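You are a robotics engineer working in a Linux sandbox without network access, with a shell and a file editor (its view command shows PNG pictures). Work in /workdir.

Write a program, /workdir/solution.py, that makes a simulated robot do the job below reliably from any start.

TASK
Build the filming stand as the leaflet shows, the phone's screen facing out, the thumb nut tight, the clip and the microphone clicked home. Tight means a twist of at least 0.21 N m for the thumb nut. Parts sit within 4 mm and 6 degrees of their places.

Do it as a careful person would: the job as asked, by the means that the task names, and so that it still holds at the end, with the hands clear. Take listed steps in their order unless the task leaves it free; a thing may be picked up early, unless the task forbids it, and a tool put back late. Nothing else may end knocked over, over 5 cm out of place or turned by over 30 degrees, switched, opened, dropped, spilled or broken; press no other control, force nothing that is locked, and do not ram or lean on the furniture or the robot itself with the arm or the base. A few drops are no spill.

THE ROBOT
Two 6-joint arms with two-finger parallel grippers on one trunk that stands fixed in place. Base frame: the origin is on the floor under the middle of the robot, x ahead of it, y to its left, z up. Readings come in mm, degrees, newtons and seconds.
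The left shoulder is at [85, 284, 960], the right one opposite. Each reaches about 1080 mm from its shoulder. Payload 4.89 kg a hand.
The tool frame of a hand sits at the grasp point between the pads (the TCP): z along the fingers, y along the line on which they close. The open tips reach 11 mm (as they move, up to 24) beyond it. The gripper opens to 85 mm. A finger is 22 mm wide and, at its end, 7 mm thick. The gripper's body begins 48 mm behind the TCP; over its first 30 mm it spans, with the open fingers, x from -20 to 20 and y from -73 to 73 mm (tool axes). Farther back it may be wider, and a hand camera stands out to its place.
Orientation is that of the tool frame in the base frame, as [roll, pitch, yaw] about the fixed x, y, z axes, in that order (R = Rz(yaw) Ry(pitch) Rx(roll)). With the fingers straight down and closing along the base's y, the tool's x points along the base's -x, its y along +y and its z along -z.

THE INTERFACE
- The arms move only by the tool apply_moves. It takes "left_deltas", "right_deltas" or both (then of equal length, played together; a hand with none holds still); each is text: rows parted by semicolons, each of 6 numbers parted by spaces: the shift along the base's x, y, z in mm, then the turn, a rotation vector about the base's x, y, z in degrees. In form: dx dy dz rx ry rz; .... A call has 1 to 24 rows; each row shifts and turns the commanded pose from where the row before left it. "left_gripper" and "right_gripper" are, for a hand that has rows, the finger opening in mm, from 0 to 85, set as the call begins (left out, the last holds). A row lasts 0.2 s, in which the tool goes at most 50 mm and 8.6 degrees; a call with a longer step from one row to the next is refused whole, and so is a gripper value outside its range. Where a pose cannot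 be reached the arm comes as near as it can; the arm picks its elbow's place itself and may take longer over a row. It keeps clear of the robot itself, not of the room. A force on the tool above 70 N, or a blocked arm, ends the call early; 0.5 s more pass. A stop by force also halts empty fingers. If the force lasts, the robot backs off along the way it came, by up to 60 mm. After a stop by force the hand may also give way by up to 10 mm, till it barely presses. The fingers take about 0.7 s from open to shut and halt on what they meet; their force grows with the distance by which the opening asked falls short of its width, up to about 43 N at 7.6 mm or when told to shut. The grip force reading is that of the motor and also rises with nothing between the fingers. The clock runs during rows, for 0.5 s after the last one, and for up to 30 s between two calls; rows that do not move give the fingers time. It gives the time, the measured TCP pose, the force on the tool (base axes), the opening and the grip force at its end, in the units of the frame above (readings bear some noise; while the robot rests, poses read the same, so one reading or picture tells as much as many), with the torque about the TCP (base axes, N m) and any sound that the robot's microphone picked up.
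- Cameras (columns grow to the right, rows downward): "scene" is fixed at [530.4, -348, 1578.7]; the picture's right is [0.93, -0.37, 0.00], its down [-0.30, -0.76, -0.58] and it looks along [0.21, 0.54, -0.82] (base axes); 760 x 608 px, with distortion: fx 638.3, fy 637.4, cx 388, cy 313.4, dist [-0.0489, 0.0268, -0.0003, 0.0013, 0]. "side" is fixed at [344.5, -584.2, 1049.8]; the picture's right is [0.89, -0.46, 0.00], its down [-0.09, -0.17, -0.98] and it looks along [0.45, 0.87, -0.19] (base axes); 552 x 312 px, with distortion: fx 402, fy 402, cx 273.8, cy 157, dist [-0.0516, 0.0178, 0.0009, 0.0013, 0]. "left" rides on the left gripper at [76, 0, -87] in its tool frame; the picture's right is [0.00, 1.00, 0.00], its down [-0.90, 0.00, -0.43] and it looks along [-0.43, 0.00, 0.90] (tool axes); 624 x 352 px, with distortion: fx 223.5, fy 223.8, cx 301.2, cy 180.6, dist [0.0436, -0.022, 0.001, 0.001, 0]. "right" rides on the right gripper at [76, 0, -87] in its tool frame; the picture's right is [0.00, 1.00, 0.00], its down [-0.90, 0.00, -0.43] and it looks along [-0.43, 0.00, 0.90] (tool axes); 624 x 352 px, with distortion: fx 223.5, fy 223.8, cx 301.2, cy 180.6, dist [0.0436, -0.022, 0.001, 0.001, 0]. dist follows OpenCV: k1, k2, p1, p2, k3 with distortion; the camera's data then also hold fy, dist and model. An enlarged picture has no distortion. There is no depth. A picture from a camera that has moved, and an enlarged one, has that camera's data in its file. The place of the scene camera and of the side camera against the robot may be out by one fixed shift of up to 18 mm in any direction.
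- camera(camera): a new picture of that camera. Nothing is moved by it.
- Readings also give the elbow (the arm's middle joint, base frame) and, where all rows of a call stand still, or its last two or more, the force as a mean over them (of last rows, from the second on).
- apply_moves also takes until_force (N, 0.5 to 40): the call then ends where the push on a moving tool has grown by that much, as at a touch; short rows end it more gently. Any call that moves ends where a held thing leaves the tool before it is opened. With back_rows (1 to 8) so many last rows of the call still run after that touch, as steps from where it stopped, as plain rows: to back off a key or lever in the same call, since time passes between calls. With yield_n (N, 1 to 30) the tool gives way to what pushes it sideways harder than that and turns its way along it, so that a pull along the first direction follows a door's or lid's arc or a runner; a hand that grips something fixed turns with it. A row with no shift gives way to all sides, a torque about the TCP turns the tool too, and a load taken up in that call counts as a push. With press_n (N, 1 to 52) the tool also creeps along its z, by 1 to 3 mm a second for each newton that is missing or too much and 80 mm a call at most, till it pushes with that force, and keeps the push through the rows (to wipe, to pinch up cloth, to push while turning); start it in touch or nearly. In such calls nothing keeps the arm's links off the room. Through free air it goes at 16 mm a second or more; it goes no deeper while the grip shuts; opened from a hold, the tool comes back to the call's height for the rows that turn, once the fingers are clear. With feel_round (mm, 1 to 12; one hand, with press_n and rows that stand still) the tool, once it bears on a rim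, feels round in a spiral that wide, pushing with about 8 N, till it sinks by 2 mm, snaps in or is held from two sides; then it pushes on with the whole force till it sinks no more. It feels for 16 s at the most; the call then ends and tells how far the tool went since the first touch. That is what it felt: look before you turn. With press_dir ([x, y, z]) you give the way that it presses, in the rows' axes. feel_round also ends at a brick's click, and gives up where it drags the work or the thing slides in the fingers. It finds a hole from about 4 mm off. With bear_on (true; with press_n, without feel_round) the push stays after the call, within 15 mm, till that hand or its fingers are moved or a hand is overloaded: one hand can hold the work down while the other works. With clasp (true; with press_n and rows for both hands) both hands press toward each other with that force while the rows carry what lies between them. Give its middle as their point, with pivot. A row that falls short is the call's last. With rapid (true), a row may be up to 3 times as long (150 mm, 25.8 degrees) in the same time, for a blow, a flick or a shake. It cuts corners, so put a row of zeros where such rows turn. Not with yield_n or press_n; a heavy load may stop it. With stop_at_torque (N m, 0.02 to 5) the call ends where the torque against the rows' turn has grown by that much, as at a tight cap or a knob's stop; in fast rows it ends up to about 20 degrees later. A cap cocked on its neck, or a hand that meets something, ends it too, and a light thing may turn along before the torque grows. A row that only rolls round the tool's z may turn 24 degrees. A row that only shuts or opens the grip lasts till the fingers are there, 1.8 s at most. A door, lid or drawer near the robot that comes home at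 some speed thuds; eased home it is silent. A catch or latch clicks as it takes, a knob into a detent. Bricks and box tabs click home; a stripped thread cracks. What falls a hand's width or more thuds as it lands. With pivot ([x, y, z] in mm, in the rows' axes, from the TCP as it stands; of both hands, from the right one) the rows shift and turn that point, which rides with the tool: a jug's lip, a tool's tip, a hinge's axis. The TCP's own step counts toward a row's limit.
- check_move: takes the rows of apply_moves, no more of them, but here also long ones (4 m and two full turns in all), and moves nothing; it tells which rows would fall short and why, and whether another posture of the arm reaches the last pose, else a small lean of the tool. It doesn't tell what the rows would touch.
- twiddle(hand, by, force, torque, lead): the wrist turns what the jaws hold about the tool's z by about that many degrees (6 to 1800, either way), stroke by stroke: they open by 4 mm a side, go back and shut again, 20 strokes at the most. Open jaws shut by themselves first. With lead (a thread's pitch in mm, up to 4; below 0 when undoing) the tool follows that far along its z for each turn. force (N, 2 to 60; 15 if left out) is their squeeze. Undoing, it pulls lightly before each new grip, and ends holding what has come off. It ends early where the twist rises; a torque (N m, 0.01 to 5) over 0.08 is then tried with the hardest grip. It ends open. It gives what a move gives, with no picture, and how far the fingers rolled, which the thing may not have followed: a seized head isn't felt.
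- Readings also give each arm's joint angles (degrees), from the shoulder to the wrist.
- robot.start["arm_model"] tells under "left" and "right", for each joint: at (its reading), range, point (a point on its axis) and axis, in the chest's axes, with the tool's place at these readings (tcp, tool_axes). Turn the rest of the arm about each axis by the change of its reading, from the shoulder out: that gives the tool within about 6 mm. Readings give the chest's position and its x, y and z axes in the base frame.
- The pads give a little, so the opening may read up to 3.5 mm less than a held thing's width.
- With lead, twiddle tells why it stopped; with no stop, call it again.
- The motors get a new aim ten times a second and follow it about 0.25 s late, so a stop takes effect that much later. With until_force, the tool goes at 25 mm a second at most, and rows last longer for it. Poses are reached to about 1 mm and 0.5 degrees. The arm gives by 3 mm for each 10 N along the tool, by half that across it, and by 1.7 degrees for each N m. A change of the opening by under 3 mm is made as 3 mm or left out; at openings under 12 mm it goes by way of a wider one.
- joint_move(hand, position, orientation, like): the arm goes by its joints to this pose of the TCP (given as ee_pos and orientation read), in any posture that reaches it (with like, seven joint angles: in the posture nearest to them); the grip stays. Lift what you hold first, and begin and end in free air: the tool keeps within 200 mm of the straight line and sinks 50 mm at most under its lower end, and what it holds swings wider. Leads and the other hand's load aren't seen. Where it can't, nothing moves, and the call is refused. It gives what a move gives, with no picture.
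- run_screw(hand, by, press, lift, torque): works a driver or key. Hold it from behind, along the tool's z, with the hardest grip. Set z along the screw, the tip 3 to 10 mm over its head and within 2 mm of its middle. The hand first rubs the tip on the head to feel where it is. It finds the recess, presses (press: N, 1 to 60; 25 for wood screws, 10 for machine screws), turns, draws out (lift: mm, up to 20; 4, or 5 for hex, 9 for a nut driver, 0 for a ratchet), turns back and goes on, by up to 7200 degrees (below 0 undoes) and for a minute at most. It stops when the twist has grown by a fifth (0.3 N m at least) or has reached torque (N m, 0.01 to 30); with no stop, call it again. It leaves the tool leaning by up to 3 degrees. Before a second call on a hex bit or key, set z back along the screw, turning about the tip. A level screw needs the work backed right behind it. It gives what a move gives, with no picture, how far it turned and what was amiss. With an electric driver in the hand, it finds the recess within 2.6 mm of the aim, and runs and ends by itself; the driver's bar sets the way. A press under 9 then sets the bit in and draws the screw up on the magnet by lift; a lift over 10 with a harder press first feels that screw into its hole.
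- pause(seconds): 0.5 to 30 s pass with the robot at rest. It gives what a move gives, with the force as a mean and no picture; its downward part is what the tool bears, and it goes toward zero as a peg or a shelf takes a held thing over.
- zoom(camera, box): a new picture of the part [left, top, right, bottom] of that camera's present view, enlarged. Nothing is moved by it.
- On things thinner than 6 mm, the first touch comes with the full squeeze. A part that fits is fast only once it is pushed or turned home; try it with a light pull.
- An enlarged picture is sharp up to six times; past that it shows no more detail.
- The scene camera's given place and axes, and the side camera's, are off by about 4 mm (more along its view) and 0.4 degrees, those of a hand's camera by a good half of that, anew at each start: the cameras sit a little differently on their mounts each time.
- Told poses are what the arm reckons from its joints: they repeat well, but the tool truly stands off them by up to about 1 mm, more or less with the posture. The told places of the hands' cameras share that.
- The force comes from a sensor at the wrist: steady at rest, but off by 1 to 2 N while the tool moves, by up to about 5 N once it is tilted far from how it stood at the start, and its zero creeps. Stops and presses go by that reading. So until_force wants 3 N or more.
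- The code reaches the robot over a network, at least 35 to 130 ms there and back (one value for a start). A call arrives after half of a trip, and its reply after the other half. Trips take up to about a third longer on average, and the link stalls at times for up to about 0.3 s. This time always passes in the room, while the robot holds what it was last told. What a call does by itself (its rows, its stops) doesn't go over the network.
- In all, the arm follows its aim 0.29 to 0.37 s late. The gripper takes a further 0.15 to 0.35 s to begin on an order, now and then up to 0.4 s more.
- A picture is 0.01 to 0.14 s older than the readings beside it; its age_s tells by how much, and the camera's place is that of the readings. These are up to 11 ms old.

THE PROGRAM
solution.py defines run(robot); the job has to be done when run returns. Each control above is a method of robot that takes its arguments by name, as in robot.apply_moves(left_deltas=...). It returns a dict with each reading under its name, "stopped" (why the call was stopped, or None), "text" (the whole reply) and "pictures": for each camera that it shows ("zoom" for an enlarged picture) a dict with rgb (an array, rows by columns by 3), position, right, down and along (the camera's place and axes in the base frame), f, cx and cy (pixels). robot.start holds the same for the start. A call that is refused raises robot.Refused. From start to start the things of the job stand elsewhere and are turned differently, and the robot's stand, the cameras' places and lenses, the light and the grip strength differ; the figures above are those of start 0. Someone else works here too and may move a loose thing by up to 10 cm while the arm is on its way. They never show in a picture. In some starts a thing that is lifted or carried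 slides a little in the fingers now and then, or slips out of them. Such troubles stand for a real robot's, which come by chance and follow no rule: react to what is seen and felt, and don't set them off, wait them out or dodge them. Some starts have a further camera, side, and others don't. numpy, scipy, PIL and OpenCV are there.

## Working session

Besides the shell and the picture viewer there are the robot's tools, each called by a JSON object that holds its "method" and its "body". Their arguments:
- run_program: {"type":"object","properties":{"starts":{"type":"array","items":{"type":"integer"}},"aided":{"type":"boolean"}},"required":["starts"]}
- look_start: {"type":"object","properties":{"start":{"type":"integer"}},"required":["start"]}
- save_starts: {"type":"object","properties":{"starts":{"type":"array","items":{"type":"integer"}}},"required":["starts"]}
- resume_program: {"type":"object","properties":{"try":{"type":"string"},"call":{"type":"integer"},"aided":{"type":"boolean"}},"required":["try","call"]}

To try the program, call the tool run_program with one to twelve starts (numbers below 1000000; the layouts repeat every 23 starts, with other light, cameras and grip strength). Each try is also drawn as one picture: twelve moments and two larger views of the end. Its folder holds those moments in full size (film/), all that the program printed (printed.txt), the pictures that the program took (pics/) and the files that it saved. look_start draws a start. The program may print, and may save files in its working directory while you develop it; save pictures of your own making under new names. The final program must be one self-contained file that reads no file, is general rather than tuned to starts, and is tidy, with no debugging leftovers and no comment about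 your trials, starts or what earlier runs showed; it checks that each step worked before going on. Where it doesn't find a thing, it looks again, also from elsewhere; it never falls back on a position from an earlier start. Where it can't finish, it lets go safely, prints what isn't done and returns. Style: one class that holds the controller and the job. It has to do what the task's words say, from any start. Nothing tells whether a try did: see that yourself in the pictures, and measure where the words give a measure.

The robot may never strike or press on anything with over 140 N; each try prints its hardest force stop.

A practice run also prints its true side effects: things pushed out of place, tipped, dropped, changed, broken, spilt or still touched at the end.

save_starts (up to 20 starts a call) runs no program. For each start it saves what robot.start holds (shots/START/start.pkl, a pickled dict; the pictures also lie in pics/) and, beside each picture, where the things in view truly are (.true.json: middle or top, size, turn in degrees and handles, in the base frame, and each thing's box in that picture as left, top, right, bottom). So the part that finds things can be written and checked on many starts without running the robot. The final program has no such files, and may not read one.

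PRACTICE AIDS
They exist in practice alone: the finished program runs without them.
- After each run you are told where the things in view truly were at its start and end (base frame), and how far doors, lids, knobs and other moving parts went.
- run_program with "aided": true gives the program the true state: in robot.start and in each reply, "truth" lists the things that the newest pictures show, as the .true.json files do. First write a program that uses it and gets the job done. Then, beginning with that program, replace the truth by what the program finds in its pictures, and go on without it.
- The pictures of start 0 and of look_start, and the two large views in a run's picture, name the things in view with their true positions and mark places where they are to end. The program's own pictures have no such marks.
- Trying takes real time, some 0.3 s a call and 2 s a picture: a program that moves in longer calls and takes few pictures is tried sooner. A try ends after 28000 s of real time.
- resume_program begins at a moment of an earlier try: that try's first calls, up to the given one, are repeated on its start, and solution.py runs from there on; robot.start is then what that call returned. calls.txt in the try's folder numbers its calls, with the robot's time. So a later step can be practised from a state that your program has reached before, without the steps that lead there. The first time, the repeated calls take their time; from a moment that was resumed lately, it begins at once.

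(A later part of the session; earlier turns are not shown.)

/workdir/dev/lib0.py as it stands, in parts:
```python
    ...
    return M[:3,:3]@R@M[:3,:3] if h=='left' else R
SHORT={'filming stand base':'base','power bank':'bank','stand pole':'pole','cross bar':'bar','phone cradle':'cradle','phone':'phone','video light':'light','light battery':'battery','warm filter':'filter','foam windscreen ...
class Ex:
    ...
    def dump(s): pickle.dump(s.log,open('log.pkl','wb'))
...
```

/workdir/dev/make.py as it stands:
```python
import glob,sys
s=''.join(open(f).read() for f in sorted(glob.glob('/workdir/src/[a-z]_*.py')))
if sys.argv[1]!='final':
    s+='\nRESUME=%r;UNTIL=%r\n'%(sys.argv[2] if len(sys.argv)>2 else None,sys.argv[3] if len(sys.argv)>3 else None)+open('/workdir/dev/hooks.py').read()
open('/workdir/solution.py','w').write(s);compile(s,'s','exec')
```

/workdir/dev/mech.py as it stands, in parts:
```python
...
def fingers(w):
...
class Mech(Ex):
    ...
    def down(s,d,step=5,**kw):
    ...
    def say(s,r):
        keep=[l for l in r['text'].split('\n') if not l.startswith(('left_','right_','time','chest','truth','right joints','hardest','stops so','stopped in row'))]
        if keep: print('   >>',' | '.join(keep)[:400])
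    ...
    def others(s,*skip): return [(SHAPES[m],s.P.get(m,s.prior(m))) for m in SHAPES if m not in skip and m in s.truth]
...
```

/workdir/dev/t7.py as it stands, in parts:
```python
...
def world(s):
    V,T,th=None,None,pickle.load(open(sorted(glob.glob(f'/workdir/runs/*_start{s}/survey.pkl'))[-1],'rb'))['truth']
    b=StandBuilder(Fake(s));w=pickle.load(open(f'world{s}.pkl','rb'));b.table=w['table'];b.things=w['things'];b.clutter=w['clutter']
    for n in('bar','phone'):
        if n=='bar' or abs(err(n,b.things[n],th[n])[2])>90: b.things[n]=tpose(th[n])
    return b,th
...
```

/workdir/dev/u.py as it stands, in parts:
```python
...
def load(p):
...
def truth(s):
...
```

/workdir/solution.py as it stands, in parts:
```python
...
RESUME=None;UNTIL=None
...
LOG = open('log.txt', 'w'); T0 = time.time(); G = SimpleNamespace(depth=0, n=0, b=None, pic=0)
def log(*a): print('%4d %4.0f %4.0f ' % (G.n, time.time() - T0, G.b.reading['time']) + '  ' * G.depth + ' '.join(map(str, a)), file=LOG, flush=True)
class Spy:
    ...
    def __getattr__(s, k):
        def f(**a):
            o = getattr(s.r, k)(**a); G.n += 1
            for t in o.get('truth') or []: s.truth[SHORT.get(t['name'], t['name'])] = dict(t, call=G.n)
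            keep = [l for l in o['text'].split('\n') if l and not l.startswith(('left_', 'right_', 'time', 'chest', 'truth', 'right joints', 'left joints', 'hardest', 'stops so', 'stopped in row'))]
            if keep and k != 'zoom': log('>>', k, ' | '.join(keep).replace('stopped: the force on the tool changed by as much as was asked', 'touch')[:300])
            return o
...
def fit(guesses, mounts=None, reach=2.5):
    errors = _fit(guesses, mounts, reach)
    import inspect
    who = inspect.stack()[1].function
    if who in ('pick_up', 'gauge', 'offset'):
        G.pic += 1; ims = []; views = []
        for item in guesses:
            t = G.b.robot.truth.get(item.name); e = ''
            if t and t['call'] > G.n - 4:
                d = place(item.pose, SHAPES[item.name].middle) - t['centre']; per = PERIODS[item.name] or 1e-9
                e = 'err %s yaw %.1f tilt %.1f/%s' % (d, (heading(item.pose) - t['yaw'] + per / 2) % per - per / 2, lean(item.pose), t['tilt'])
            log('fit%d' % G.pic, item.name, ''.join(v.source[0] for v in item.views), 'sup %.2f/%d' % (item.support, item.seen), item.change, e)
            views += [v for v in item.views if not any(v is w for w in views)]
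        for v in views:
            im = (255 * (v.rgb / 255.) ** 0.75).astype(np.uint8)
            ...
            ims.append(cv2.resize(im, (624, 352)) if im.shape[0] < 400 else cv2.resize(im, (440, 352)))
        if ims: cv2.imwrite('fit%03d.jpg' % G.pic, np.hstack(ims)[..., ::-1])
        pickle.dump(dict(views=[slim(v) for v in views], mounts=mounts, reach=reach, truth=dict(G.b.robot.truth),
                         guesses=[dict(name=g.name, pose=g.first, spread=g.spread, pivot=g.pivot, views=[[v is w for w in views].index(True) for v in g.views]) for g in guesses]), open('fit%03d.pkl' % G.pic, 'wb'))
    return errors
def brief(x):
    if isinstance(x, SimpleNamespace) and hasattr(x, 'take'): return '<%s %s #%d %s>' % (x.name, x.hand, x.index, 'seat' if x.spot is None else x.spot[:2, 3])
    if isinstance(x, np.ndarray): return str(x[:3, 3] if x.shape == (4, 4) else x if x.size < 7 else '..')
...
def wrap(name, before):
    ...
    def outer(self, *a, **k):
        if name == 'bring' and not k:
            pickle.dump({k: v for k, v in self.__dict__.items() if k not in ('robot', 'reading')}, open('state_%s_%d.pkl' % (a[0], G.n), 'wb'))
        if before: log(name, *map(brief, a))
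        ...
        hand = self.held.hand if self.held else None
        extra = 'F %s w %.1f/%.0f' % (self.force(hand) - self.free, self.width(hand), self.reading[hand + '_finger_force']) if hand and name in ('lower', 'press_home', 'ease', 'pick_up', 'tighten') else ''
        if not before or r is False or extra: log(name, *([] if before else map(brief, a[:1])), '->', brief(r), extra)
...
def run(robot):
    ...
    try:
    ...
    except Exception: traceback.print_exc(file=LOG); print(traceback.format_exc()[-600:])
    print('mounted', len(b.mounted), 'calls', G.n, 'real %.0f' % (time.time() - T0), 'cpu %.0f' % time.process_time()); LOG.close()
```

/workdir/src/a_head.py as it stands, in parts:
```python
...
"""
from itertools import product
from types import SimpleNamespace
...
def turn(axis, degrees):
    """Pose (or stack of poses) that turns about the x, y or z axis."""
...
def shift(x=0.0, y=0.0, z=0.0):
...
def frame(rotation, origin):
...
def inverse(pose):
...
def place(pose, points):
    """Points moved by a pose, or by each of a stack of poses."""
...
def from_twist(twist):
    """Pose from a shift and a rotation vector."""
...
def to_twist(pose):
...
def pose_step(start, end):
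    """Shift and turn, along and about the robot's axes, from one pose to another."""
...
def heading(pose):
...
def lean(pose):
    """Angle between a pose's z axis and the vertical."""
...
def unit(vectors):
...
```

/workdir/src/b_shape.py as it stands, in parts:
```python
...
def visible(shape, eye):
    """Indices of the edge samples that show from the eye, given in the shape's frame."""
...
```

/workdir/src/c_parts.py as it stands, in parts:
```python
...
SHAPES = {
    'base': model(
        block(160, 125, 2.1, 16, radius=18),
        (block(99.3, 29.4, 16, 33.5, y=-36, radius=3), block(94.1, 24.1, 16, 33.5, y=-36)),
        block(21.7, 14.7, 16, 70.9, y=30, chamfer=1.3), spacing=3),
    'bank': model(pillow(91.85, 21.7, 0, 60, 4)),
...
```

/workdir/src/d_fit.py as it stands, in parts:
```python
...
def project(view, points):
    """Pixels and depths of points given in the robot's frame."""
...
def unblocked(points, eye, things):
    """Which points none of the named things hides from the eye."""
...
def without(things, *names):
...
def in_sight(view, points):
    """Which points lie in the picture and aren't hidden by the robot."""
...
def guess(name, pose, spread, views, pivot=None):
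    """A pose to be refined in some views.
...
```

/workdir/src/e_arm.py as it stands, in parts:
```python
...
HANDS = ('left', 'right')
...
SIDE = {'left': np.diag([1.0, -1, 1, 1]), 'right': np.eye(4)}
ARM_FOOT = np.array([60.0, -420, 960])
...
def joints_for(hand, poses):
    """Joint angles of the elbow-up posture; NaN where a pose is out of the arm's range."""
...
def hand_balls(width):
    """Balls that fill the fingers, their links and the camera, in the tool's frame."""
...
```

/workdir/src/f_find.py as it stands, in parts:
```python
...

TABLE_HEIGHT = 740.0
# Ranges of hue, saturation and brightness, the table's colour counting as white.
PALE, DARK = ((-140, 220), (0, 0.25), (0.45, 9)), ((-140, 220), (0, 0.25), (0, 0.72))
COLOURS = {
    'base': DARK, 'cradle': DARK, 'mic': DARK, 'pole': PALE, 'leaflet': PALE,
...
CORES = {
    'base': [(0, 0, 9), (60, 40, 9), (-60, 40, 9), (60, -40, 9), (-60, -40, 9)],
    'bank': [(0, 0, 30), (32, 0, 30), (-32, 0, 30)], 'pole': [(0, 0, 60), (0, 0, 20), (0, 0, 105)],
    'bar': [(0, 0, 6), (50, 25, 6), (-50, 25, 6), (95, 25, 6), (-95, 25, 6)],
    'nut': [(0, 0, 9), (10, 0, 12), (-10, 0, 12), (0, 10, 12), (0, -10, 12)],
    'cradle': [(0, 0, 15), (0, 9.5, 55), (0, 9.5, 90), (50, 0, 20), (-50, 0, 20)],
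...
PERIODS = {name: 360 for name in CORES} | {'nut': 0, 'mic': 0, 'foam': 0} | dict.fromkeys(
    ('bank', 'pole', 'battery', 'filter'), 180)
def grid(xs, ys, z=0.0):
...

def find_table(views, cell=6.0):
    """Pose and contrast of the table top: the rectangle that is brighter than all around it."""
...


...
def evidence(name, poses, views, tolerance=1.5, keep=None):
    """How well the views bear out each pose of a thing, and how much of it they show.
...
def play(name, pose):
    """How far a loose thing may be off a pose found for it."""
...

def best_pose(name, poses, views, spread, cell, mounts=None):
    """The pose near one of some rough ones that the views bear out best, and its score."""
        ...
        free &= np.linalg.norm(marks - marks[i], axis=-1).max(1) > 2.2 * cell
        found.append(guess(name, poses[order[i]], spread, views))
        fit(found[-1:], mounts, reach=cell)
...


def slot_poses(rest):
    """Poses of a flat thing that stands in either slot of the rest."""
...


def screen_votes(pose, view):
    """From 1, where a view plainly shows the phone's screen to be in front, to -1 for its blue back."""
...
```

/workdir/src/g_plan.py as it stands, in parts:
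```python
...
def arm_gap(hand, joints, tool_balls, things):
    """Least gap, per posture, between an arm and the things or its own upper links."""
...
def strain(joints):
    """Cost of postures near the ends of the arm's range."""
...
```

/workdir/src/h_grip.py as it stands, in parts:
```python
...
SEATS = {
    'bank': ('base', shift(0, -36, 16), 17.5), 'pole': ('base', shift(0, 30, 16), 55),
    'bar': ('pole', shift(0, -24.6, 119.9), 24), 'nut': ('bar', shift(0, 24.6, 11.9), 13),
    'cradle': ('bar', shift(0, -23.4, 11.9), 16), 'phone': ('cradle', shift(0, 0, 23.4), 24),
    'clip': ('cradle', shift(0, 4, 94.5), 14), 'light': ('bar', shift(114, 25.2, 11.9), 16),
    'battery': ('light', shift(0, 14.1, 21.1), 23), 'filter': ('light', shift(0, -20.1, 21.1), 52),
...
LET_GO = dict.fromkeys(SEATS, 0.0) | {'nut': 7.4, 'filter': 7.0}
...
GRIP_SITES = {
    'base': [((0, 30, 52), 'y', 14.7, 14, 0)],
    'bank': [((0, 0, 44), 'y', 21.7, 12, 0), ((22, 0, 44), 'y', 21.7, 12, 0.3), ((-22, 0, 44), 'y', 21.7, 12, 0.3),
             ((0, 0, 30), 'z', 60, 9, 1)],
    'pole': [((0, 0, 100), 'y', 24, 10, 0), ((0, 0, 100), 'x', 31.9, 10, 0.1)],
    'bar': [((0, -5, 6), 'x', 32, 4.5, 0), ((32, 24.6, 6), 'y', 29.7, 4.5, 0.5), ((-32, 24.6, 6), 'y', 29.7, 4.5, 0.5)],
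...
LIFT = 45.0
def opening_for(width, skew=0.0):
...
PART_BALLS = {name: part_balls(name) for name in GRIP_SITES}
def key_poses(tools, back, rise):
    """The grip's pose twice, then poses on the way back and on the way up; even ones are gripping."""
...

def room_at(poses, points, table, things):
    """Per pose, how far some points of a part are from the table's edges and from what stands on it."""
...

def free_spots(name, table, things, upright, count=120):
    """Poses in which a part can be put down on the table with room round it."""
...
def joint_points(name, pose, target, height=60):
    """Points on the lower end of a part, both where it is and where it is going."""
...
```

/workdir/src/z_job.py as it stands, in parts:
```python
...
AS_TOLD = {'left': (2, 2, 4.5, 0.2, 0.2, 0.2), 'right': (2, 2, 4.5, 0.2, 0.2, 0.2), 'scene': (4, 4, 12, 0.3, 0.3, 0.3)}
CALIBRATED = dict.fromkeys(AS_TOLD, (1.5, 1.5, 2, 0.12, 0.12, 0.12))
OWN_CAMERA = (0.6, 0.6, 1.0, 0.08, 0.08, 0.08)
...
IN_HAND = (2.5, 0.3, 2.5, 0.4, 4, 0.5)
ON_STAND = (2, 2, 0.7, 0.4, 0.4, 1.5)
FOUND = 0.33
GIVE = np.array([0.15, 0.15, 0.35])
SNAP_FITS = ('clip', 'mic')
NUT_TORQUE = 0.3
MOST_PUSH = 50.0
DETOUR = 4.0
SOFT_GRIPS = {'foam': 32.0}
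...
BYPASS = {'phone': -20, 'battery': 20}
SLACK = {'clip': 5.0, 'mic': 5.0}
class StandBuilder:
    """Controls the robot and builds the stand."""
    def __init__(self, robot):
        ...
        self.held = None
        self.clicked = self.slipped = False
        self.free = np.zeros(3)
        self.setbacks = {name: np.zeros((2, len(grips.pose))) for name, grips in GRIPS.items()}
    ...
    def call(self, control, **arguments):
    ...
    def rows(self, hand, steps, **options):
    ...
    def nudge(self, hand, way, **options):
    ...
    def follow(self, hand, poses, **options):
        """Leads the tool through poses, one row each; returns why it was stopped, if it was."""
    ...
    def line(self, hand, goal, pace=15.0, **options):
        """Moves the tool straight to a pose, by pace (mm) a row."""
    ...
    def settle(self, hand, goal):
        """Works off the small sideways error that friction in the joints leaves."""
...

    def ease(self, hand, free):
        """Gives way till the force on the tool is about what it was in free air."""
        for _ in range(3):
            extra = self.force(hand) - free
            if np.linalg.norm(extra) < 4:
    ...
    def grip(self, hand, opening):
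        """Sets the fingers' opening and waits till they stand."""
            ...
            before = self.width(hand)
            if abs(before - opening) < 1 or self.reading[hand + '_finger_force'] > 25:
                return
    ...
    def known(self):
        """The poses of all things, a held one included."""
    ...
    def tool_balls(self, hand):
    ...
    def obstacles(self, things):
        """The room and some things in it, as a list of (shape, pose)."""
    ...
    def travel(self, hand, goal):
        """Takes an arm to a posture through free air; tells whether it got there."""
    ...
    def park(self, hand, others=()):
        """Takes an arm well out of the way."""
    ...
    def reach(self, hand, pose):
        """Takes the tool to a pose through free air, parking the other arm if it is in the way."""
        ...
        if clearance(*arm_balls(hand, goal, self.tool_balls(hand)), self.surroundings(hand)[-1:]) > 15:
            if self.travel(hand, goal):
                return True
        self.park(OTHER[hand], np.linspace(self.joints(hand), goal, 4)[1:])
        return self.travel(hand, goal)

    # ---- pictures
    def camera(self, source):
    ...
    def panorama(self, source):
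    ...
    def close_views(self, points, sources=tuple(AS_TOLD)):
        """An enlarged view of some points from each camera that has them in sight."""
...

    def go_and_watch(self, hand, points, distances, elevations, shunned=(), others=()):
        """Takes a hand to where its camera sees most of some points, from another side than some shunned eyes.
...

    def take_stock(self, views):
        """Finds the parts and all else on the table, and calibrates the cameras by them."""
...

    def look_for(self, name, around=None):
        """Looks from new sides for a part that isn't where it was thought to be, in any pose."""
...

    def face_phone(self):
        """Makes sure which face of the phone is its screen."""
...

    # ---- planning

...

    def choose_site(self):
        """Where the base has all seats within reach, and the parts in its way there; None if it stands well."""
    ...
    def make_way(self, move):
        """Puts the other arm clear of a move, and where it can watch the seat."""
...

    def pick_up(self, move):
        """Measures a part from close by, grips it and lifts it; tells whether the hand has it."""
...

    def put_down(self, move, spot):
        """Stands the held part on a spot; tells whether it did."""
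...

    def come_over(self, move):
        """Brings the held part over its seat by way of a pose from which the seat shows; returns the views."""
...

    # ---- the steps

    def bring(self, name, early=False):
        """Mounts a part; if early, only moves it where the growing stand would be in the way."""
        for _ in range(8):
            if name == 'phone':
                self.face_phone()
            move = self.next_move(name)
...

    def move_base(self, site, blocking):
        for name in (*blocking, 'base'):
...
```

```bash
cd /workdir; python - <<'EOF'
import re
p='src/z_job.py'; s=open(p).read()
a=s.index("    def look_for(self, name, around=None):"); b=s.index("    # ---- planning")
s=s[:a]+'''    def nearest_hands(self, point):
        return sorted(HANDS, key=lambda hand: np.linalg.norm(place(SIDE[hand], ARM_FOOT) - point))

    def look_for(self, name, around=None):
        """Looks from new sides for a part that isn't where it was thought to be, in any pose."""
        for part in (name, *self.mounted) if name == 'base' else (name,):
            self.things.pop(part, None)
        views = []
        middles = [around] * 2 if around is not None else []
        for middle in middles + [place(self.table, (x, -130, 0)) for x in (-430, -150, 130, -430, -150, 130)]:
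            eyes = [view.camera[:3, 3] for view in views]
            for hand in self.nearest_hands(middle):
                if self.go_and_watch(hand, patch(middle), (280, 350, 430, 550), (40, 55, 70, 85), eyes):
                    views.insert(0, self.panorama(hand))
                    break
            if len(views) >= 2:
                near = around if len(views) == 2 else None
                pose, score = self.search(name, views[:4], near, 250, fallen=name != 'base')
                if score > FOUND + 0.1:
                    break
        else:
            raise RuntimeError(f'the {name} is nowhere to be seen')
        self.things[name] = pose
        self.things.update((part, self.seat_of(part)) for part in self.mounted if part not in self.things)
        self.just_seen.add(name)
        self.screen_known &= name != 'phone'

    def displaced(self, hand, name):
        """Those of a part and its loose neighbours that seem to have been moved."""
        here, names = self.things[name][:3, 3], []
        views = [self.view(hand, [(0, 0, 1, 1)]), *self.close_views(patch(here), ['scene'])]
        for other, pose in without(self.things, 'leaflet', *self.just_seen, *self.mounted).items():
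            (score,), (shown,) = evidence(other, pose[None], views, 3.0)
            if other == name or (np.linalg.norm(pose[:3, 3] - here) < 220 and shown > 0.3 and score < 0.35):
                found, merit = self.search(other, views, place(pose, CORES[other][0]), 125)
                if merit > FOUND + 0.1 and evidence(other, found[None], views, 3.0)[0][0] > score + 0.12:
                    names.append(other)
        return names

    def face_phone(self):
        """Makes sure which face of the phone is its screen."""
        pose, votes = self.things['phone'], 0.0
        face = place(pose, grid(np.linspace(-66, 66, 4), np.array([30, 60.0])).reshape(-1, 3)[:, [0, 2, 1]])
        eyes = list(place(pose, [(300, 0, 200), (-300, 0, 200), (200, 0, 300), (-200, 0, 300), (0, 0, 300)]))
        hands = self.nearest_hands(pose[:3, 3])
        for hand in hands[0], *hands, *hands:
            if self.go_and_watch(hand, face, (250, 330, 430), (25, 35, 45), eyes):
                view = self.view(hand, [(0, 0, 1, 1)])
                eyes.append(view.camera[:3, 3])
                votes += screen_votes(pose, view)
                if abs(votes) > 0.45:
                    break
        self.things['phone'], self.screen_known = pose if votes >= 0 else pose @ turn('z', 180), True

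'''+s[b:]
a=s.index("    def pick_up(self, move):"); b=s.index("    # ---- the steps")
s=s[:a]+'''    def locate(self, hand, name):
        """Measures a loose part from close by; finds it and its neighbours anew if they have been moved."""
        pose = self.things[name]
        part = guess(name, pose, play(name, pose), self.close_views(place(pose, PART_BALLS[name][:, :3])))
        fit([part], CALIBRATED | {hand: (1e-3,) * 6}, reach=3)
        moved = {*self.displaced(hand, name), *[name] * (part.support < SUPPORTED)}
        for other in sorted(moved):
            self.look_for(other, self.things[other][:3, 3])
        if not moved:
            self.things[name] = part.pose
        return not moved

    def pick_up(self, move):
        """Grips a part and lifts it; tells whether the hand has it."""
        name, hand = move.name, move.hand
        hover = move.take @ shift(z=-move.back)
        self.grip(hand, move.opening)
        if not self.reach(hand, self.things[name] @ hover):
            return False
        if not self.locate(hand, name):
            move.outdated = True
            return False
        self.just_seen.clear()
        goal = self.things[name] @ move.take
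        self.line(hand, self.things[name] @ hover)
        if not self.line(hand, goal, pace=5, until_force=8):
            self.settle(hand, goal)
            off = to_twist(inverse(goal) @ self.tool(hand)) * [1, 0, 1, 0, 1, 0]
            self.grip(hand, SOFT_GRIPS.get(name, 0))
            self.held = SimpleNamespace(name=name, hand=hand, width=move.width, grip=move.leave @ from_twist(off),
                                        origin=goal @ inverse(move.leave), views=[])
            self.slipped = self.clicked = False
            if self.holding():
                del self.things[name]
                self.line(hand, shift(z=LIFT) @ self.tool(hand), pace=8)
                return True
        self.let_go(move)
        return False

    def holding(self):
        if self.held is None or self.slipped:
            return False
        width = SOFT_GRIPS.get(self.held.name, self.held.width)
        return abs(self.width(self.held.hand) - width) < min(4, 0.7 * width)

    def let_go(self, move):
        """Opens the fingers and draws the hand back."""
        self.held = None
        self.grip(move.hand, opening_for(move.width))
        self.line(move.hand, self.tool(move.hand) @ shift(z=-move.back))

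    def host_guess(self, name, views, mounts):
        """A guess at the pose of what a part goes on."""
        parent, seat = SEATS[name][0], self.seat_of(name)
        poses = seat @ PUSHES @ inverse(SEATS[name][1])
        return likeliest(parent, self.things[parent], poses, ON_STAND, views, seat, mounts)

    def gauge(self, target, with_host=False):
        """Measures the held part in the fingers, and also what it goes on; tells whether both showed."""
        name, hand = self.held.name, self.held.hand
        tool, pose, mounts = self.tool(hand), self.known()[name], CALIBRATED | {hand: OWN_CAMERA}
        views = self.close_views(joint_points(name, pose, target))
        part = likeliest(name, pose, tool @ SLIDES @ inverse(self.held.grip), IN_HAND, views, tool, mounts)
        hosts = [self.host_guess(name, views + self.held.views, mounts)] if with_host else []
        fit([part, *hosts], mounts, reach=3)
        if refuted(part):
            return False
        self.held.grip = inverse(part.pose) @ tool
        for host in hosts:
            if refuted(host):
                self.held.views = []
                self.look_for('base', self.things['base'][:3, 3])
                return False
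            self.held.views = self.held.views or [view for view in views if view.source == hand]
            self.move_along(host.name, host.pose @ inverse(self.things[host.name]))
        return True

    def move_along(self, name, motion):
        """Corrects the pose of a part of the stand and of all that sits on it."""
        self.things[name] = motion @ self.things[name]
        for part in self.mounted:
            if SEATS[part][0] == name:
                self.move_along(part, motion)

    def can_leave(self, pose):
        """Whether the hand, as it now holds the part, can bring it down to a pose and open there."""
        hand, width = self.held.hand, self.held.width
        joints = joints_for(hand, key_poses(pose @ self.held.grip, 30, 20))
        return np.isfinite(joints).all() and all(
            arm_gap(hand, postures, hand_balls(opening), self.obstacles(self.things)).min() > -1.5
            for postures, opening in ((joints[::2], width), (joints[1::2], opening_for(width))))

    def height_over(self, target):
        return (inverse(target) @ self.known()[self.held.name])[2, 3]

    def lower(self, target, end, force, entry=0.0):
        """Lowers the held part toward a place till it bears on something; slowly where a touch is due."""
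        heights = [self.height_over(target)]
        while heights[-1] > end:
            near = heights[-1] < end + 9 or abs(heights[-1] - entry) < 5
            heights.append(max(end, heights[-1] - (1.5 if near else 4)))
        self.follow(self.held.hand, list(target @ shift(z=heights[1:]) @ self.held.grip), until_force=force)
        return self.height_over(target)

    def put_down(self, move, spot, anyhow=False):
        """Stands the held part on a spot; tells whether it did."""
        hand = move.hand
        if not self.reach(hand, shift(z=LIFT) @ spot @ self.held.grip) or not self.holding():
            return False
        if not (self.gauge(spot) and self.can_leave(spot)) and not anyhow:
            return False
        self.line(hand, shift(z=25) @ spot @ self.held.grip)
        self.settle(hand, shift(z=25) @ spot @ self.held.grip)
        self.free = self.force(hand)
        if not self.line(hand, shift(z=6) @ spot @ self.held.grip, pace=4, until_force=8):
            self.line(hand, shift(z=-6) @ spot @ self.held.grip, pace=1.5, until_force=8)
        if not self.holding() or ((self.known()[move.name] - spot)[2, 3] > 6 and not anyhow):
            self.line(hand, shift(z=LIFT) @ spot @ self.held.grip)
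            return False
        self.ease(hand)
        self.things[move.name] = spot
        self.let_go(move)
        return True

    def put_back(self, move):
        """Gets a part that can't go on out of the hand: to where it came from, or to a free spot."""
        origin = self.held.origin
        self.line(move.hand, shift(z=30) @ self.tool(move.hand))
        spots = free_spots(move.name, self.table, self.obstacles(self.things), lean(origin) < 10)
        spots.sort(key=lambda spot: np.linalg.norm(pose_step(origin, spot) * [1, 1, 1, 3, 3, 3]))
        for spot in islice(filter(lambda spot: self.holding() and self.can_leave(spot), [origin, *spots]), 2):
            if self.put_down(move, spot):
                return
        if self.holding():
            self.put_down(move, origin, anyhow=True)

    def seat_of(self, name):
        return self.things[SEATS[name][0]] @ SEATS[name][1]

    def come_over(self, move):
        """Brings the held part over its seat by way of a pose from which the seat shows."""
        name, hand, depth = move.name, move.hand, SEATS[move.name][2]
        things = self.obstacles(self.things)
        for aside, rise in product((50, 25, 0), (40, 30, 20)):
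            above = shift(0, BYPASS.get(name, 0), depth + rise)
            tool = self.seat_of(name) @ above @ self.held.grip
            way = shift(*(unit(tool[:3, 0] * [1, 1, 0])[:, None] * np.linspace(-aside, 0, 4))) @ tool
            joints = joints_for(hand, way)
            if strain(joints).max() < 3 and arm_gap(hand, joints, self.tool_balls(hand), things).min() > 10:
                break
        if not (self.reach(hand, way[0]) and self.holding() and self.gauge(self.seat_of(name), True)):
            return False
        if not self.can_leave(self.seat_of(name) @ shift(z=max(LET_GO[name], depth - ENGAGED))):
            return False
        self.line(hand, self.seat_of(name) @ above @ self.held.grip)
        return True

    def insert(self, move):
        """Lines the held part up with its seat and lowers it in; tells whether it went in."""
        name, hand = move.name, move.hand
        parent, _, depth = SEATS[name]
        home, end = LET_GO[name] + SLACK.get(name, 2.5), LET_GO[name] - (name != 'filter') * 4
        for attempt in range(3):
            self.line(hand, self.seat_of(name) @ shift(z=depth + 9) @ self.held.grip, pace=5, until_force=8)
            if not self.holding() or not self.gauge(self.seat_of(name), True):
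                return False
            entry = self.seat_of(name) @ shift(z=depth + 3) @ self.held.grip
            self.line(hand, entry, pace=4)
            self.settle(hand, entry)
            self.free = self.force(hand)
            height = self.lower(self.seat_of(name), end, 7, depth)
            if attempt and height > max(home, depth - 4) and self.holding():
                self.rows(hand, np.zeros((6, 6)), press_n=9, press_dir=[0, 0, -1], feel_round=4)
                height = self.height_over(self.seat_of(name))
            for force in (12, 20, 30):
                if home < height < depth - 4 and self.holding():
                    self.ease(hand)
                    self.move_along(parent, shift(*(self.known()[name] - self.seat_of(name))[:2, 3]))
                    height = self.lower(self.seat_of(name), end, force)
            if height <= home or (attempt and height < depth - ENGAGED):
                return self.holding()
        return False

    def press(self, hand, lowest, most):
        """Pushes straight down, harder and harder, till a click is heard, the force is spent or the tool is low."""
        for _ in range(30):
            if self.clicked or (self.force(hand) - self.free)[2] > most or self.tool(hand)[2, 3] < lowest:
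                break
            if self.nudge(hand, (0, 0, -1.6)):
                break
        self.ease(hand)

    def press_down(self, move):
        """Presses a part home with the shut fingers."""
        name, hand = move.name, move.hand
        touch = pressing_pose(name, self.seat_of(name), move.leave)
        self.grip(hand, 0)
        if self.reach(hand, shift(z=SEATS[name][2] + 10) @ touch):
            self.free = self.force(hand)
            self.line(hand, shift(z=-3) @ touch, pace=3, until_force=8)
            self.press(hand, touch[2, 3] - 5, MOST_PUSH if name in SNAP_FITS else 25)
            self.line(hand, shift(z=SEATS[name][2] + 10) @ touch)

    def tighten(self, hand):
        """Screws the nut between the fingers down; tells whether the torque was reached."""
        for _ in range(6):
            self.call('twiddle', hand=hand, by=1800, force=15, torque=NUT_TORQUE, lead=1.25)
            if 'rose to the torque' in self.reading['text']:
                return True
        return False

    def tighten_again(self, move):
        """Takes hold of the nut on its thread and screws it down."""
        tool = self.things['nut'] @ move.leave
        self.grip(move.hand, opening_for(move.width))
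        if self.reach(move.hand, tool @ shift(z=-move.back)) and not self.line(move.hand, tool, pace=5, until_force=8):
            self.tight = self.tighten(move.hand)
        self.let_go(move)

    def put_on(self, move):
        """Sets the held part into its seat, drives it home and lets go."""
        name, hand = move.name, move.hand
        if not self.come_over(move) or not self.insert(move):
            return False
        if name in SNAP_FITS:
            self.press(hand, (self.seat_of(name) @ self.held.grip)[2, 3] - 5, MOST_PUSH)
        self.ease(hand)
        if name == 'nut':
            self.tight = self.tighten(hand)
        self.let_go(move)
        return True

    def offset(self, name):
        """Measures by what shifts and turns a part is off its seat; None if it isn't there."""
        seat, views = self.seat_of(name), []
        self.things[name] = seat
        points = joint_points(name, seat, seat @ shift(z=-15), 200)
        for hand in (None, *self.nearest_hands(seat[:3, 3])):
            eyes = [view.camera[:3, 3] for view in views]
            if hand is None or self.go_and_watch(hand, points, (220, 300, 400), (15, 30, 45), eyes):
                views += self.close_views(points, [hand] if hand else AS_TOLD)
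                poses = seat @ shift(z=np.arange(0, SEATS[name][2] + 4, 2))
                part = likeliest(name, seat, poses, IN_SEAT, views, seat, CALIBRATED)
                host = self.host_guess(name, views, CALIBRATED)
                fit([part, host], CALIBRATED, reach=3)
                if part.support > SUPPORTED + 0.07 and part.seen > 50:
                    off = inverse(host.pose @ SEATS[name][1]) @ part.pose
                    self.things[name] = seat @ off
                    return to_twist(off)
        del self.things[name]
        return None

    def secure(self, move):
        """Checks a part that has been left in its seat and drives it home if need be; tells whether it sits."""
        name = move.name
        for remedies_left in (2, 1, 0):
            off = self.offset(name)
            if off is None or np.linalg.norm(off[:2]) > 4 or np.linalg.norm(off[3:]) > 6:
                return False
            fast = self.tight if name == 'nut' else self.clicked or name not in SNAP_FITS
            if (fast and off[2] < 2.5) or not remedies_left:
                break
            self.tighten_again(move) if name == 'nut' else self.press_down(move)
        if off[2] > 4:
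            return False
        if not fast:
            print(f'The {name} is in place, but it is not sure to be fast.')
        self.mounted.append(name)
        return True

    def carry(self, move):
        """Carries out a move; tells whether the part has arrived."""
        name, hand = move.name, move.hand
        self.make_way(move)
        if self.pick_up(move):
            arrived = self.put_on(move) if move.spot is None else self.put_down(move, move.spot)
            if self.holding():
                self.put_back(move)
            if self.holding():
                raise RuntimeError(f'the {name} can be neither mounted nor put back')
            last_seen = self.tool(hand)[:3, 3]
            if self.held:
                move.outdated = True
                arrived = move.spot is None and np.hypot(*(self.known()[name] - self.seat_of(name))[:2, 3]) < 8
                self.let_go(move)
            if arrived and (move.spot is not None or self.secure(move)):
                return True
            if name not in self.things:
                self.look_for(name, last_seen)
        if not move.outdated:
            self.setbacks[name][HANDS.index(hand), move.index] += 2
        return False

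'''+s[b:]
s=s.replace('''            if name == 'phone':
                self.face_phone()''','''            if name == 'phone' and not self.screen_known:
                self.face_phone()''')
s=s.replace('''    def ease(self, hand, free):
        """Gives way till the force on the tool is about what it was in free air."""
        for _ in range(3):
            extra = self.force(hand) - free''','''    def ease(self, hand):
        """Gives way till the force on the tool is about what it was in free air."""
        for _ in range(3):
            extra = self.force(hand) - self.free''')
s=s.replace('''        self.clicked = self.slipped = False
        self.free''','''        self.just_seen = set()
        self.clicked = self.slipped = self.tight = self.screen_known = False
        self.free''')
s=s.replace('''            if self.travel(hand, goal):
                return True
        self.park(''','''            if self.travel(hand, goal):
                return True
        if self.held and not self.holding():
            return False
        self.park(''')
s=s.replace('''FOUND = 0.33
''','''IN_SEAT = (2, 2, 4, 2, 2, 3)
# Where else to look for it: slid in the fingers, and pushed aside with the stand.
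SLIDES = np.array([shift(x, 0, z) @ turn('y', pitch) for x, z, pitch in
                   product(range(-30, 31, 3), range(-21, 22, 3), range(-24, 25, 3))])
PUSHES = np.array([shift(x, y) @ turn('z', yaw) for x, y, yaw in
                   product(range(-12, 13, 3), range(-12, 13, 3), range(-6, 7, 3))])
FOUND = 0.33
''').replace("MOST_PUSH = 50.0\n","MOST_PUSH = 55.0\n# How deep a part has to be in its seat to stay there.\nENGAGED = 8.0\n")
open(p,'w').write(s)

p='src/f_find.py'; s=open(p).read()
s=s.replace("def best_pose(name, poses, views, spread, cell, mounts=None):","def best_pose(name, poses, views, spread, cell, mounts=None, pivot=None):")
s=s.replace("found.append(guess(name, poses[order[i]], spread, views))","found.append(guess(name, poses[order[i]], spread, views, pivot))")
s=s.replace('''def slot_poses(rest):''','''def likeliest(name, expected, others, spread, views, pivot, mounts):
    """A guess at an expected pose, unless the views plainly speak for one near some others."""
    kept, rival = (guess(name, pose, spread, views, pivot)
                   for pose in (expected, best_pose(name, others, views, spread, 3.0, mounts, pivot)[0]))
    for item in kept, rival:
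        fit([item], mounts, reach=3)
    return guess(name, rival.pose if rival.support > kept.support + 0.06 else expected, spread, views, pivot)


def refuted(item):
    """Whether the views show enough of a guess's place to tell that the thing isn't there."""
    return item.seen > 40 and item.support < SUPPORTED


def slot_poses(rest):''')
s=s.replace("TABLE_HEIGHT = 740.0\n","TABLE_HEIGHT = 740.0\n# The least share of a model's edges that a picture has to bear out.\nSUPPORTED = 0.35\n")
s=s.replace('''def find_table(views''','''def patch(middle):
    """Points on the table top round a spot."""
    return grid(np.linspace(-130, 130, 5) + middle[0], np.linspace(-130, 130, 5) + middle[1], TABLE_HEIGHT).reshape(-1, 3)


def find_table(views''')
open(p,'w').write(s)

p='src/h_grip.py'; s=open(p).read()
s=s.replace('''def room_at(poses''','''def pressing_pose(name, pose, grip):
    """The pose of the shut hand, turned as for a grip, whose fingertips rest on top of a part."""
    middle, corners = np.array(GRIP_SITES[name][0][0][:2]), SHAPES[name].boxes
    top = (corners[:, 2] + corners[:, 5])[(np.abs(corners[:, :2] - middle) < corners[:, 3:5] + 5).all(1)].max()
    rotation, balls = (pose @ grip)[:3, :3], hand_balls(0)
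    tips = balls[balls[:, 2] > 15]
    undersides = tips[:, :3] @ rotation.T - tips[:, 3:] * [0, 0, 1]
    lowest = undersides[undersides[:, 2] < undersides[:, 2].min() + 1].mean(0)
    return frame(rotation, place(pose, np.r_[middle, top]) - lowest)


def room_at(poses''').replace("middle, corners = np.array(GRIP_SITES[name][0][0][:2]), SHAPES[name].boxes\n    top = (corners[:, 2] + corners[:, 5])[(np.abs(corners[:, :2] - middle) < corners[:, 3:5] + 5).all(1)].max()","middle, boxes = np.array(GRIP_SITES[name][0][0][:2]), SHAPES[name].boxes\n    top = (boxes[:, 2] + boxes[:, 5])[(np.abs(boxes[:, :2] - middle) < boxes[:, 3:5] + 5).all(1)].max()")
open(p,'w').write(s)
p='src/a_head.py'; s=open(p).read()
s=s.replace("from itertools import product","from itertools import islice, product")
open(p,'w').write(s)
EOF
cat > dev/hooks.py <<'EOF'


# ================================================================ development hooks
import pickle, time, os, traceback, inspect
np.set_printoptions(precision=1, suppress=True, linewidth=200)
SHORT = {'filming stand base': 'base', 'power bank': 'bank', 'stand pole': 'pole', 'cross bar': 'bar', 'thumb nut': 'nut',
         'phone cradle': 'cradle', 'phone': 'phone', 'phone clip': 'clip', 'video light': 'light', 'light battery': 'battery',
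         'warm filter': 'filter', 'microphone': 'mic', 'foam windscreen': 'foam'}
LOG = open('log.txt', 'w'); T0 = time.time(); G = SimpleNamespace(depth=0, n=0, b=None, pic=0)
def log(*a): print('%4d %4.0f %4.0f ' % (G.n, time.time() - T0, G.b.reading['time']) + ' ' * G.depth + ' '.join(map(str, a)), file=LOG, flush=True)
class Spy:
    def __init__(s, r): s.r = r; s.start = r.start; s.truth = {}; s.Refused = r.Refused
    def __getattr__(s, k):
        def f(**a):
            o = getattr(s.r, k)(**a); G.n += 1
            for t in o.get('truth') or []: s.truth[SHORT.get(t['name'], t['name'])] = dict(t, call=G.n)
            keep = [l for l in o['text'].split('\n') if l and not l.startswith(('left_', 'right_', 'time', 'chest', 'truth', 'right joints', 'left joints', 'hardest', 'stops so', 'stopped'))]
            if k != 'zoom' and o['stopped']: keep.append(o['stopped'].replace('the force on the tool changed by as much as was asked', 'touch'))
            if keep and k != 'zoom': log('>>', k, inspect.stack()[3].function, ' | '.join(keep)[:300])
            return o
        return f
def draw(view, name, pose, im, col, err):
    shape = SHAPES[name]; pose = view.camera @ inverse(view.camera @ err) @ pose
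    P = place(pose, shape.point[visible(shape, place(inverse(pose), view.camera[:3, 3]))])
    for u in project(view, P[unblocked(P, view.camera[:3, 3], without(view.things, name)) & in_sight(view, P)])[0].clip(-1e4, 1e4):
        cv2.circle(im, tuple((u * 16).astype(int)), 11, col, -1, cv2.LINE_AA, 4)
def slim(v): return dict(source=v.source, rgb=v.rgb, camera=v.camera, f=v.f, centre=v.centre, cover=v.cover.clip(0, 6e4).astype(np.uint16), things=dict(v.things), white=v.white)
def error(name, pose, age=5):
    t = G.b.robot.truth.get(name)
    if not t or t['call'] < G.n - age: return ''
    d = place(pose, SHAPES[name].middle) - t['centre']; per = PERIODS[name] or 1e-9
    return 'err %s yaw %.1f tilt %.1f/%s' % (d, (heading(pose) - t['yaw'] + per / 2) % per - per / 2, lean(pose), t['tilt'])
_fit = fit
def fit(guesses, mounts=None, reach=2.5):
    errors = _fit(guesses, mounts, reach)
    who = inspect.stack()[1].function
    if who in ('locate', 'gauge', 'offset'):
        G.pic += 1; ims = []; views = []
        for item in guesses:
            old = (G.b.known()[item.name] if item.name in G.b.known() else item.first)
            log('fit%d' % G.pic, item.name, ''.join(v.source[0] for v in item.views), 'sup %.2f/%d' % (item.support, item.seen), to_twist(inverse(item.pivot) @ item.pose @ inverse(old) @ item.pivot), 'RIVAL' * (not np.allclose(old, item.first, atol=1e-3)), error(item.name, item.pose))
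            views += [v for v in item.views if not any(v is w for w in views)]
        for v in views:
            im = (255 * (v.rgb / 255.) ** 0.75).astype(np.uint8)
            for item, col in zip(guesses, ((0, 255, 0), (255, 0, 255))):
                if any(v is w for w in item.views): draw(v, item.name, item.pose, im, col, errors[v.source])
            ims.append(cv2.resize(im, (624, 352)) if im.shape[0] < 400 else cv2.resize(im, (440, 352)))
        if ims: cv2.imwrite('fit%03d.jpg' % G.pic, np.hstack(ims)[..., ::-1])
        pickle.dump(dict(views=[slim(v) for v in views], mounts=mounts, reach=reach, truth=dict(G.b.robot.truth),
                         guesses=[dict(name=g.name, pose=g.first, spread=g.spread, pivot=g.pivot, views=[[v is w for w in views].index(True) for v in g.views]) for g in guesses]), open('fit%03d.pkl' % G.pic, 'wb'))
    return errors
_search = StandBuilder.search
def search(self, name, views, *a, **k):
    pose, score = _search(self, name, views, *a, **k); who = inspect.stack()[1].function
    if who == 'look_for':
        G.pic += 1; log('search%d' % G.pic, name, '%.2f' % score, '' if pose is None else (pose[:3, 3], error(name, pose, 30)), self.robot.truth.get(name, {}).get('centre'))
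        pickle.dump(dict(views=[slim(v) for v in views], name=name, a=a, k=k, truth=dict(self.robot.truth), table=self.table, things=self.things), open('search%03d.pkl' % G.pic, 'wb'))
    if who == 'displaced' and pose is not None:
        e = evidence(name, np.array([self.things[name], pose]), views, 3.0)[0]
        log('check', name, 'old %.2f new %.2f merit %.2f d %.0f' % (*e, score, np.linalg.norm(place(pose, SHAPES[name].middle) - place(self.things[name], SHAPES[name].middle))))
    if who == 'take_stock': G.scores = getattr(G, 'scores', {}) | {name: score}
    return pose, score
StandBuilder.search = search
_stock = StandBuilder.take_stock
def take_stock(self, views):
    pickle.dump(dict(views=[slim(v) for v in views], table=self.table, truth=dict(self.robot.truth)), open('survey.pkl', 'wb'))
    _stock(self, views); log('stock', ' '.join('%s %.2f' % kv for kv in G.scores.items()))
    for n, p in self.things.items():
        t = self.robot.truth.get(n)
        if t and np.linalg.norm(place(p, SHAPES[n].middle) - t['centre']) > 4: log('WRONG', n, error(n, p, 99))
StandBuilder.take_stock = take_stock
def brief(x):
    if isinstance(x, SimpleNamespace) and hasattr(x, 'take'): return '<%s %s #%d %s>' % (x.name, x.hand, x.index, 'seat' if x.spot is None else x.spot[:2, 3])
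    if isinstance(x, np.ndarray): return str(x[:3, 3] if x.shape == (4, 4) else x if x.size < 7 else '..')
    if isinstance(x, (list, tuple)): return '[%d]' % len(x) if len(x) > 2 or not all(np.isscalar(v) or isinstance(v, np.ndarray) for v in x) else ' '.join(map(brief, x))
    if isinstance(x, dict): return '{}'
    return '%.2f' % x if isinstance(x, float) else str(x)
def wrap(name, mode):
    inner = getattr(StandBuilder, name)
    def outer(self, *a, **k):
        if name == 'bring' and not k:
            pickle.dump({k: v for k, v in self.__dict__.items() if k not in ('robot', 'reading')}, open('state_%s_%d.pkl' % (a[0], G.n), 'wb'))
        before = mode == 1 and not k.get('early')
        if before: log(name, *map(brief, a))
        G.depth += before
        try: r = inner(self, *a, **k)
        finally: G.depth -= before
        hand = self.held.hand if self.held else None
        extra = 'F %s w %.1f/%.0f' % (self.force(hand) - self.free, self.width(hand), self.reading[hand + '_finger_force']) if hand and name in ('lower', 'pick_up') else ''
        bad = r is not None and isinstance(r, (bool, np.bool_)) and not r
        if mode == 0 or bad or extra: log('FAIL' * bad, name, *([] if before or name == 'lower' else map(brief, a[:1])), '->', brief(r), extra)
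        return r
    setattr(StandBuilder, name, outer)
for _n in ('carry', 'put_down', 'put_back', 'look_for', 'move_base', 'face_phone', 'press_down', 'tighten_again', 'bring'): wrap(_n, 1)
for _n in ('lower', 'tighten', 'offset', 'choose_site'): wrap(_n, 0)
for _n in ('pick_up', 'put_on', 'park', 'go_and_watch', 'locate', 'reach', 'travel', 'can_leave', 'come_over', 'insert', 'secure', 'gauge'): wrap(_n, 2)
_ease = StandBuilder.ease
def ease(self, hand):
    f = self.force(hand) - self.free
    if np.linalg.norm(f) > 4: log('ease', f, 'h %.1f' % self.height_over(self.seat_of(self.held.name)) if self.held and self.held.name in SEATS else '')
    _ease(self, hand)
StandBuilder.ease = ease
def verdict(b):
    T = b.robot.truth; out = []
    if 'base' not in T: return
    base = shift(*T['base']['centre'][:2], TABLE_HEIGHT) @ turn('z', T['base']['yaw']); P = {'base': base}
    for n, (p, s, _) in SEATS.items():
        P[n] = P[p] @ s
        if n in T: out.append('%s %.0f' % (n, np.linalg.norm(place(P[n], SHAPES[n].middle) - T[n]['centre'])))
    log('VERDICT', ' '.join(out))
def run(robot):
    b = G.b = StandBuilder.__new__(StandBuilder); spy = Spy(robot)
    try:
        if RESUME:
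            b.__init__(spy); b.__dict__.update(pickle.load(open(RESUME, 'rb'))); b.reading = robot.pause(seconds=0.5); G.n = int(RESUME[:-4].split('_')[-1]) + 1
            for name in SEATS:
                if name not in b.mounted:
                    b.bring(name)
                    if name == UNTIL: break
        else:
            b.__init__(spy); b.run()
        if spy.truth: b.view('scene', [(0, 0, 1, 1)]); verdict(b)
    except Exception: traceback.print_exc(file=LOG); print(traceback.format_exc()[-600:])
    print('mounted', len(b.mounted), 'calls', G.n, 'real %.0f' % (time.time() - T0), 'cpu %.0f' % time.process_time()); LOG.close()
EOF
python dev/make.py dev /workdir/runs/016_start7/state_filter_329.pkl; sed -n 325,332p runs/016_start7/calls.txt | cut -c1-150
```

```text
325 631.5 s apply_moves
326 633.1 s apply_moves
327 633.2 s zoom
328 633.2 s zoom
329 633.3 s zoom
330 636.6 s apply_moves
331 642.2 s apply_moves
332 644.3 s apply_moves
```

{"method": "resume_program", "body": {"try": "016_start7", "call": 329, "aided": true}}

```text
start 7: the program ran to its end; ended at 646 s after 9 calls; force stops 0; side effects: none; picture: runs/017_start7/film.png
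truly, at the start (base frame, mm): filming stand base middle [612.0, -630.0, 775.0], turned 162.0 degrees; power bank middle [346.0, -636.0, 770.0], turned 170.0 degrees; stand pole middle [544.0, -435.0, 812.0], turned 137.0 degrees; cross bar middle [656.0, -436.0, 757.0], turned -43.0 degrees; phone cradle middle [494.0, -787.0, 794.0], turned 40.0 degrees; phone middle [389.0, -741.0, 781.0], turned -121.0 degrees; video light middle [729.0, -316.0, 777.0], turned -101.0 degrees; light battery middle [807.0, -441.0, 768.0], turned -38.0 degrees; warm filter middle [422.0, -761.0, 777.0], turned -121.0 degrees; foam windscreen middle [848.0, -390.0, 763.0], turned -110.0 degrees; thumb nut middle [433.0, -539.0, 748.0], turned -17.0 degrees; phone clip middle [510.0, -515.0, 748.0], turned -30.0 degrees; microphone middle [888.0, -233.0, 752.0], turned 178.0 degrees; door lever middle [609.0, 200.0, 1021.0], turned to -0.0 degrees (shut 0.0, open 40.0); green plate middle [318.0, -948.0, 749.0], turned -135.0 degrees; cheese waffle middle [214.0, -796.0, 789.0]
truly, at the end (base frame, mm): filming stand base middle [612.0, -630.0, 775.0], turned 162.0 degrees; power bank middle [623.0, -597.0, 786.0], turned -19.0 degrees; stand pole middle [602.0, -659.0, 828.0], turned 161.0 degrees; cross bar middle [610.0, -635.0, 893.0], turned 160.0 degrees; phone cradle middle [618.0, -613.0, 942.0], turned 161.0 degrees; phone middle [618.0, -613.0, 947.0], turned 161.0 degrees; video light middle [494.0, -623.0, 924.0], turned 161.0 degrees; light battery middle [489.0, -636.0, 937.0], turned 161.0 degrees; warm filter middle [422.0, -761.0, 777.0], turned -121.0 degrees; foam windscreen middle [848.0, -390.0, 763.0], turned -110.0 degrees; thumb nut middle [602.0,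 -658.0, 897.0], turned 125.0 degrees; phone clip middle [617.0, -617.0, 992.0], turned 161.0 degrees; microphone middle [888.0, -233.0, 752.0], turned 178.0 degrees; slotted wooden rest middle [406.0, -751.0, 751.0], turned -121.0 degrees; cheese waffle middle [214.0, -796.0, 789.0]; green plate middle [318.0, -948.0, 749.0], turned -135.0 degrees
truly, parts that move: door lever turns from 0 (shut) to 40 (open) degrees: -0 at the start, -0 to -0 on the way, -0 at the end
le "solution.py", line 2155, in outer
    try: r = inner(self, *a, **k)
             ~~~~~^^^^^^^^^^^^^^^
  File "solution.py", line 1743, in pick_up
    if not self.locate(hand, name):
           ~~~~~~~~~~~^^^^^^^^^^^^
  File "solution.py", line 2155, in outer
    try: r = inner(self, *a, **k)
             ~~~~~^^^^^^^^^^^^^^^
  File "solution.py", line 1729, in locate
    moved = {*self.displaced(hand, name), *[name] * (part.support < SUPPORTED)}
                                           ~~~~~~~^~~~~~~~~~~~~~~~~~~~~~~~~~~~
TypeError: can't multiply sequence by non-int of type 'numpy.bool'

mounted 9 calls 338 real 589 cpu 4
```

```bash
cd /workdir; python - <<'EOF'
p='src/z_job.py'; s=open(p).read()
s=s.replace("moved = {*self.displaced(hand, name), *[name] * (part.support < SUPPORTED)}","moved = self.displaced(hand, name) | (set() if part.support > SUPPORTED else {name})")
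s=s.replace("here, names = self.things[name][:3, 3], []","here, names = self.things[name][:3, 3], set()").replace("names.append(other)","names.add(other)")
open(p,'w').write(s)
EOF
python dev/make.py dev /workdir/runs/016_start7/state_filter_329.pkl
```

```text
(no output)
```

{"method": "resume_program", "body": {"try": "016_start7", "call": 329, "aided": true}}

```text
start 7: the program ran to its end; ended at 777 s after 102 calls; force stops 0; side effects: none; picture: runs/018_start7/film.png
truly, at the start (base frame, mm): filming stand base middle [612.0, -630.0, 775.0], turned 162.0 degrees; power bank middle [346.0, -636.0, 770.0], turned 170.0 degrees; stand pole middle [544.0, -435.0, 812.0], turned 137.0 degrees; cross bar middle [656.0, -436.0, 757.0], turned -43.0 degrees; phone cradle middle [494.0, -787.0, 794.0], turned 40.0 degrees; phone middle [389.0, -741.0, 781.0], turned -121.0 degrees; video light middle [729.0, -316.0, 777.0], turned -101.0 degrees; light battery middle [807.0, -441.0, 768.0], turned -38.0 degrees; warm filter middle [422.0, -761.0, 777.0], turned -121.0 degrees; foam windscreen middle [848.0, -390.0, 763.0], turned -110.0 degrees; thumb nut middle [433.0, -539.0, 748.0], turned -17.0 degrees; phone clip middle [510.0, -515.0, 748.0], turned -30.0 degrees; microphone middle [888.0, -233.0, 752.0], turned 178.0 degrees; door lever middle [609.0, 200.0, 1021.0], turned to -0.0 degrees (shut 0.0, open 40.0); green plate middle [318.0, -948.0, 749.0], turned -135.0 degrees; cheese waffle middle [214.0, -796.0, 789.0]
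truly, at the end (base frame, mm): filming stand base middle [612.0, -630.0, 775.0], turned 162.0 degrees; power bank middle [623.0, -597.0, 786.0], turned -19.0 degrees; stand pole middle [602.0, -658.0, 828.0], turned 162.0 degrees; cross bar middle [610.0, -635.0, 893.0], turned 162.0 degrees; phone cradle middle [617.0, -613.0, 942.0], turned 162.0 degrees; phone middle [617.0, -612.0, 947.0], turned 162.0 degrees; video light middle [493.0, -625.0, 924.0], turned 163.0 degrees; light battery middle [490.0, -639.0, 938.0], turned 163.0 degrees; warm filter middle [500.0, -605.0, 940.0], turned 163.0 degrees; foam windscreen middle [710.0, -694.0, 966.0], turned 147.0 degrees; thumb nut middle [602.0, -658.0, 897.0], turned 127.0 degrees; phone clip middle [616.0, -616.0, 991.0], turned 162.0 degrees; microphone middle [710.0, -694.0, 931.0], turned -93.0 degrees; leaflet middle [894.0, -722.0, 873.0], turned -137.0 degrees; door lever middle [609.0, 200.0, 1021.0], turned to -0.0 degrees (shut 0.0, open 40.0); slotted wooden rest middle [407.0, -752.0, 751.0], turned -121.0 degrees
truly, parts that move: door lever turns from 0 (shut) to 40 (open) degrees: -0 at the start, -0 to -0 on the way, -0 at the end
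mounted 12 calls 431 real 183 cpu 14
```

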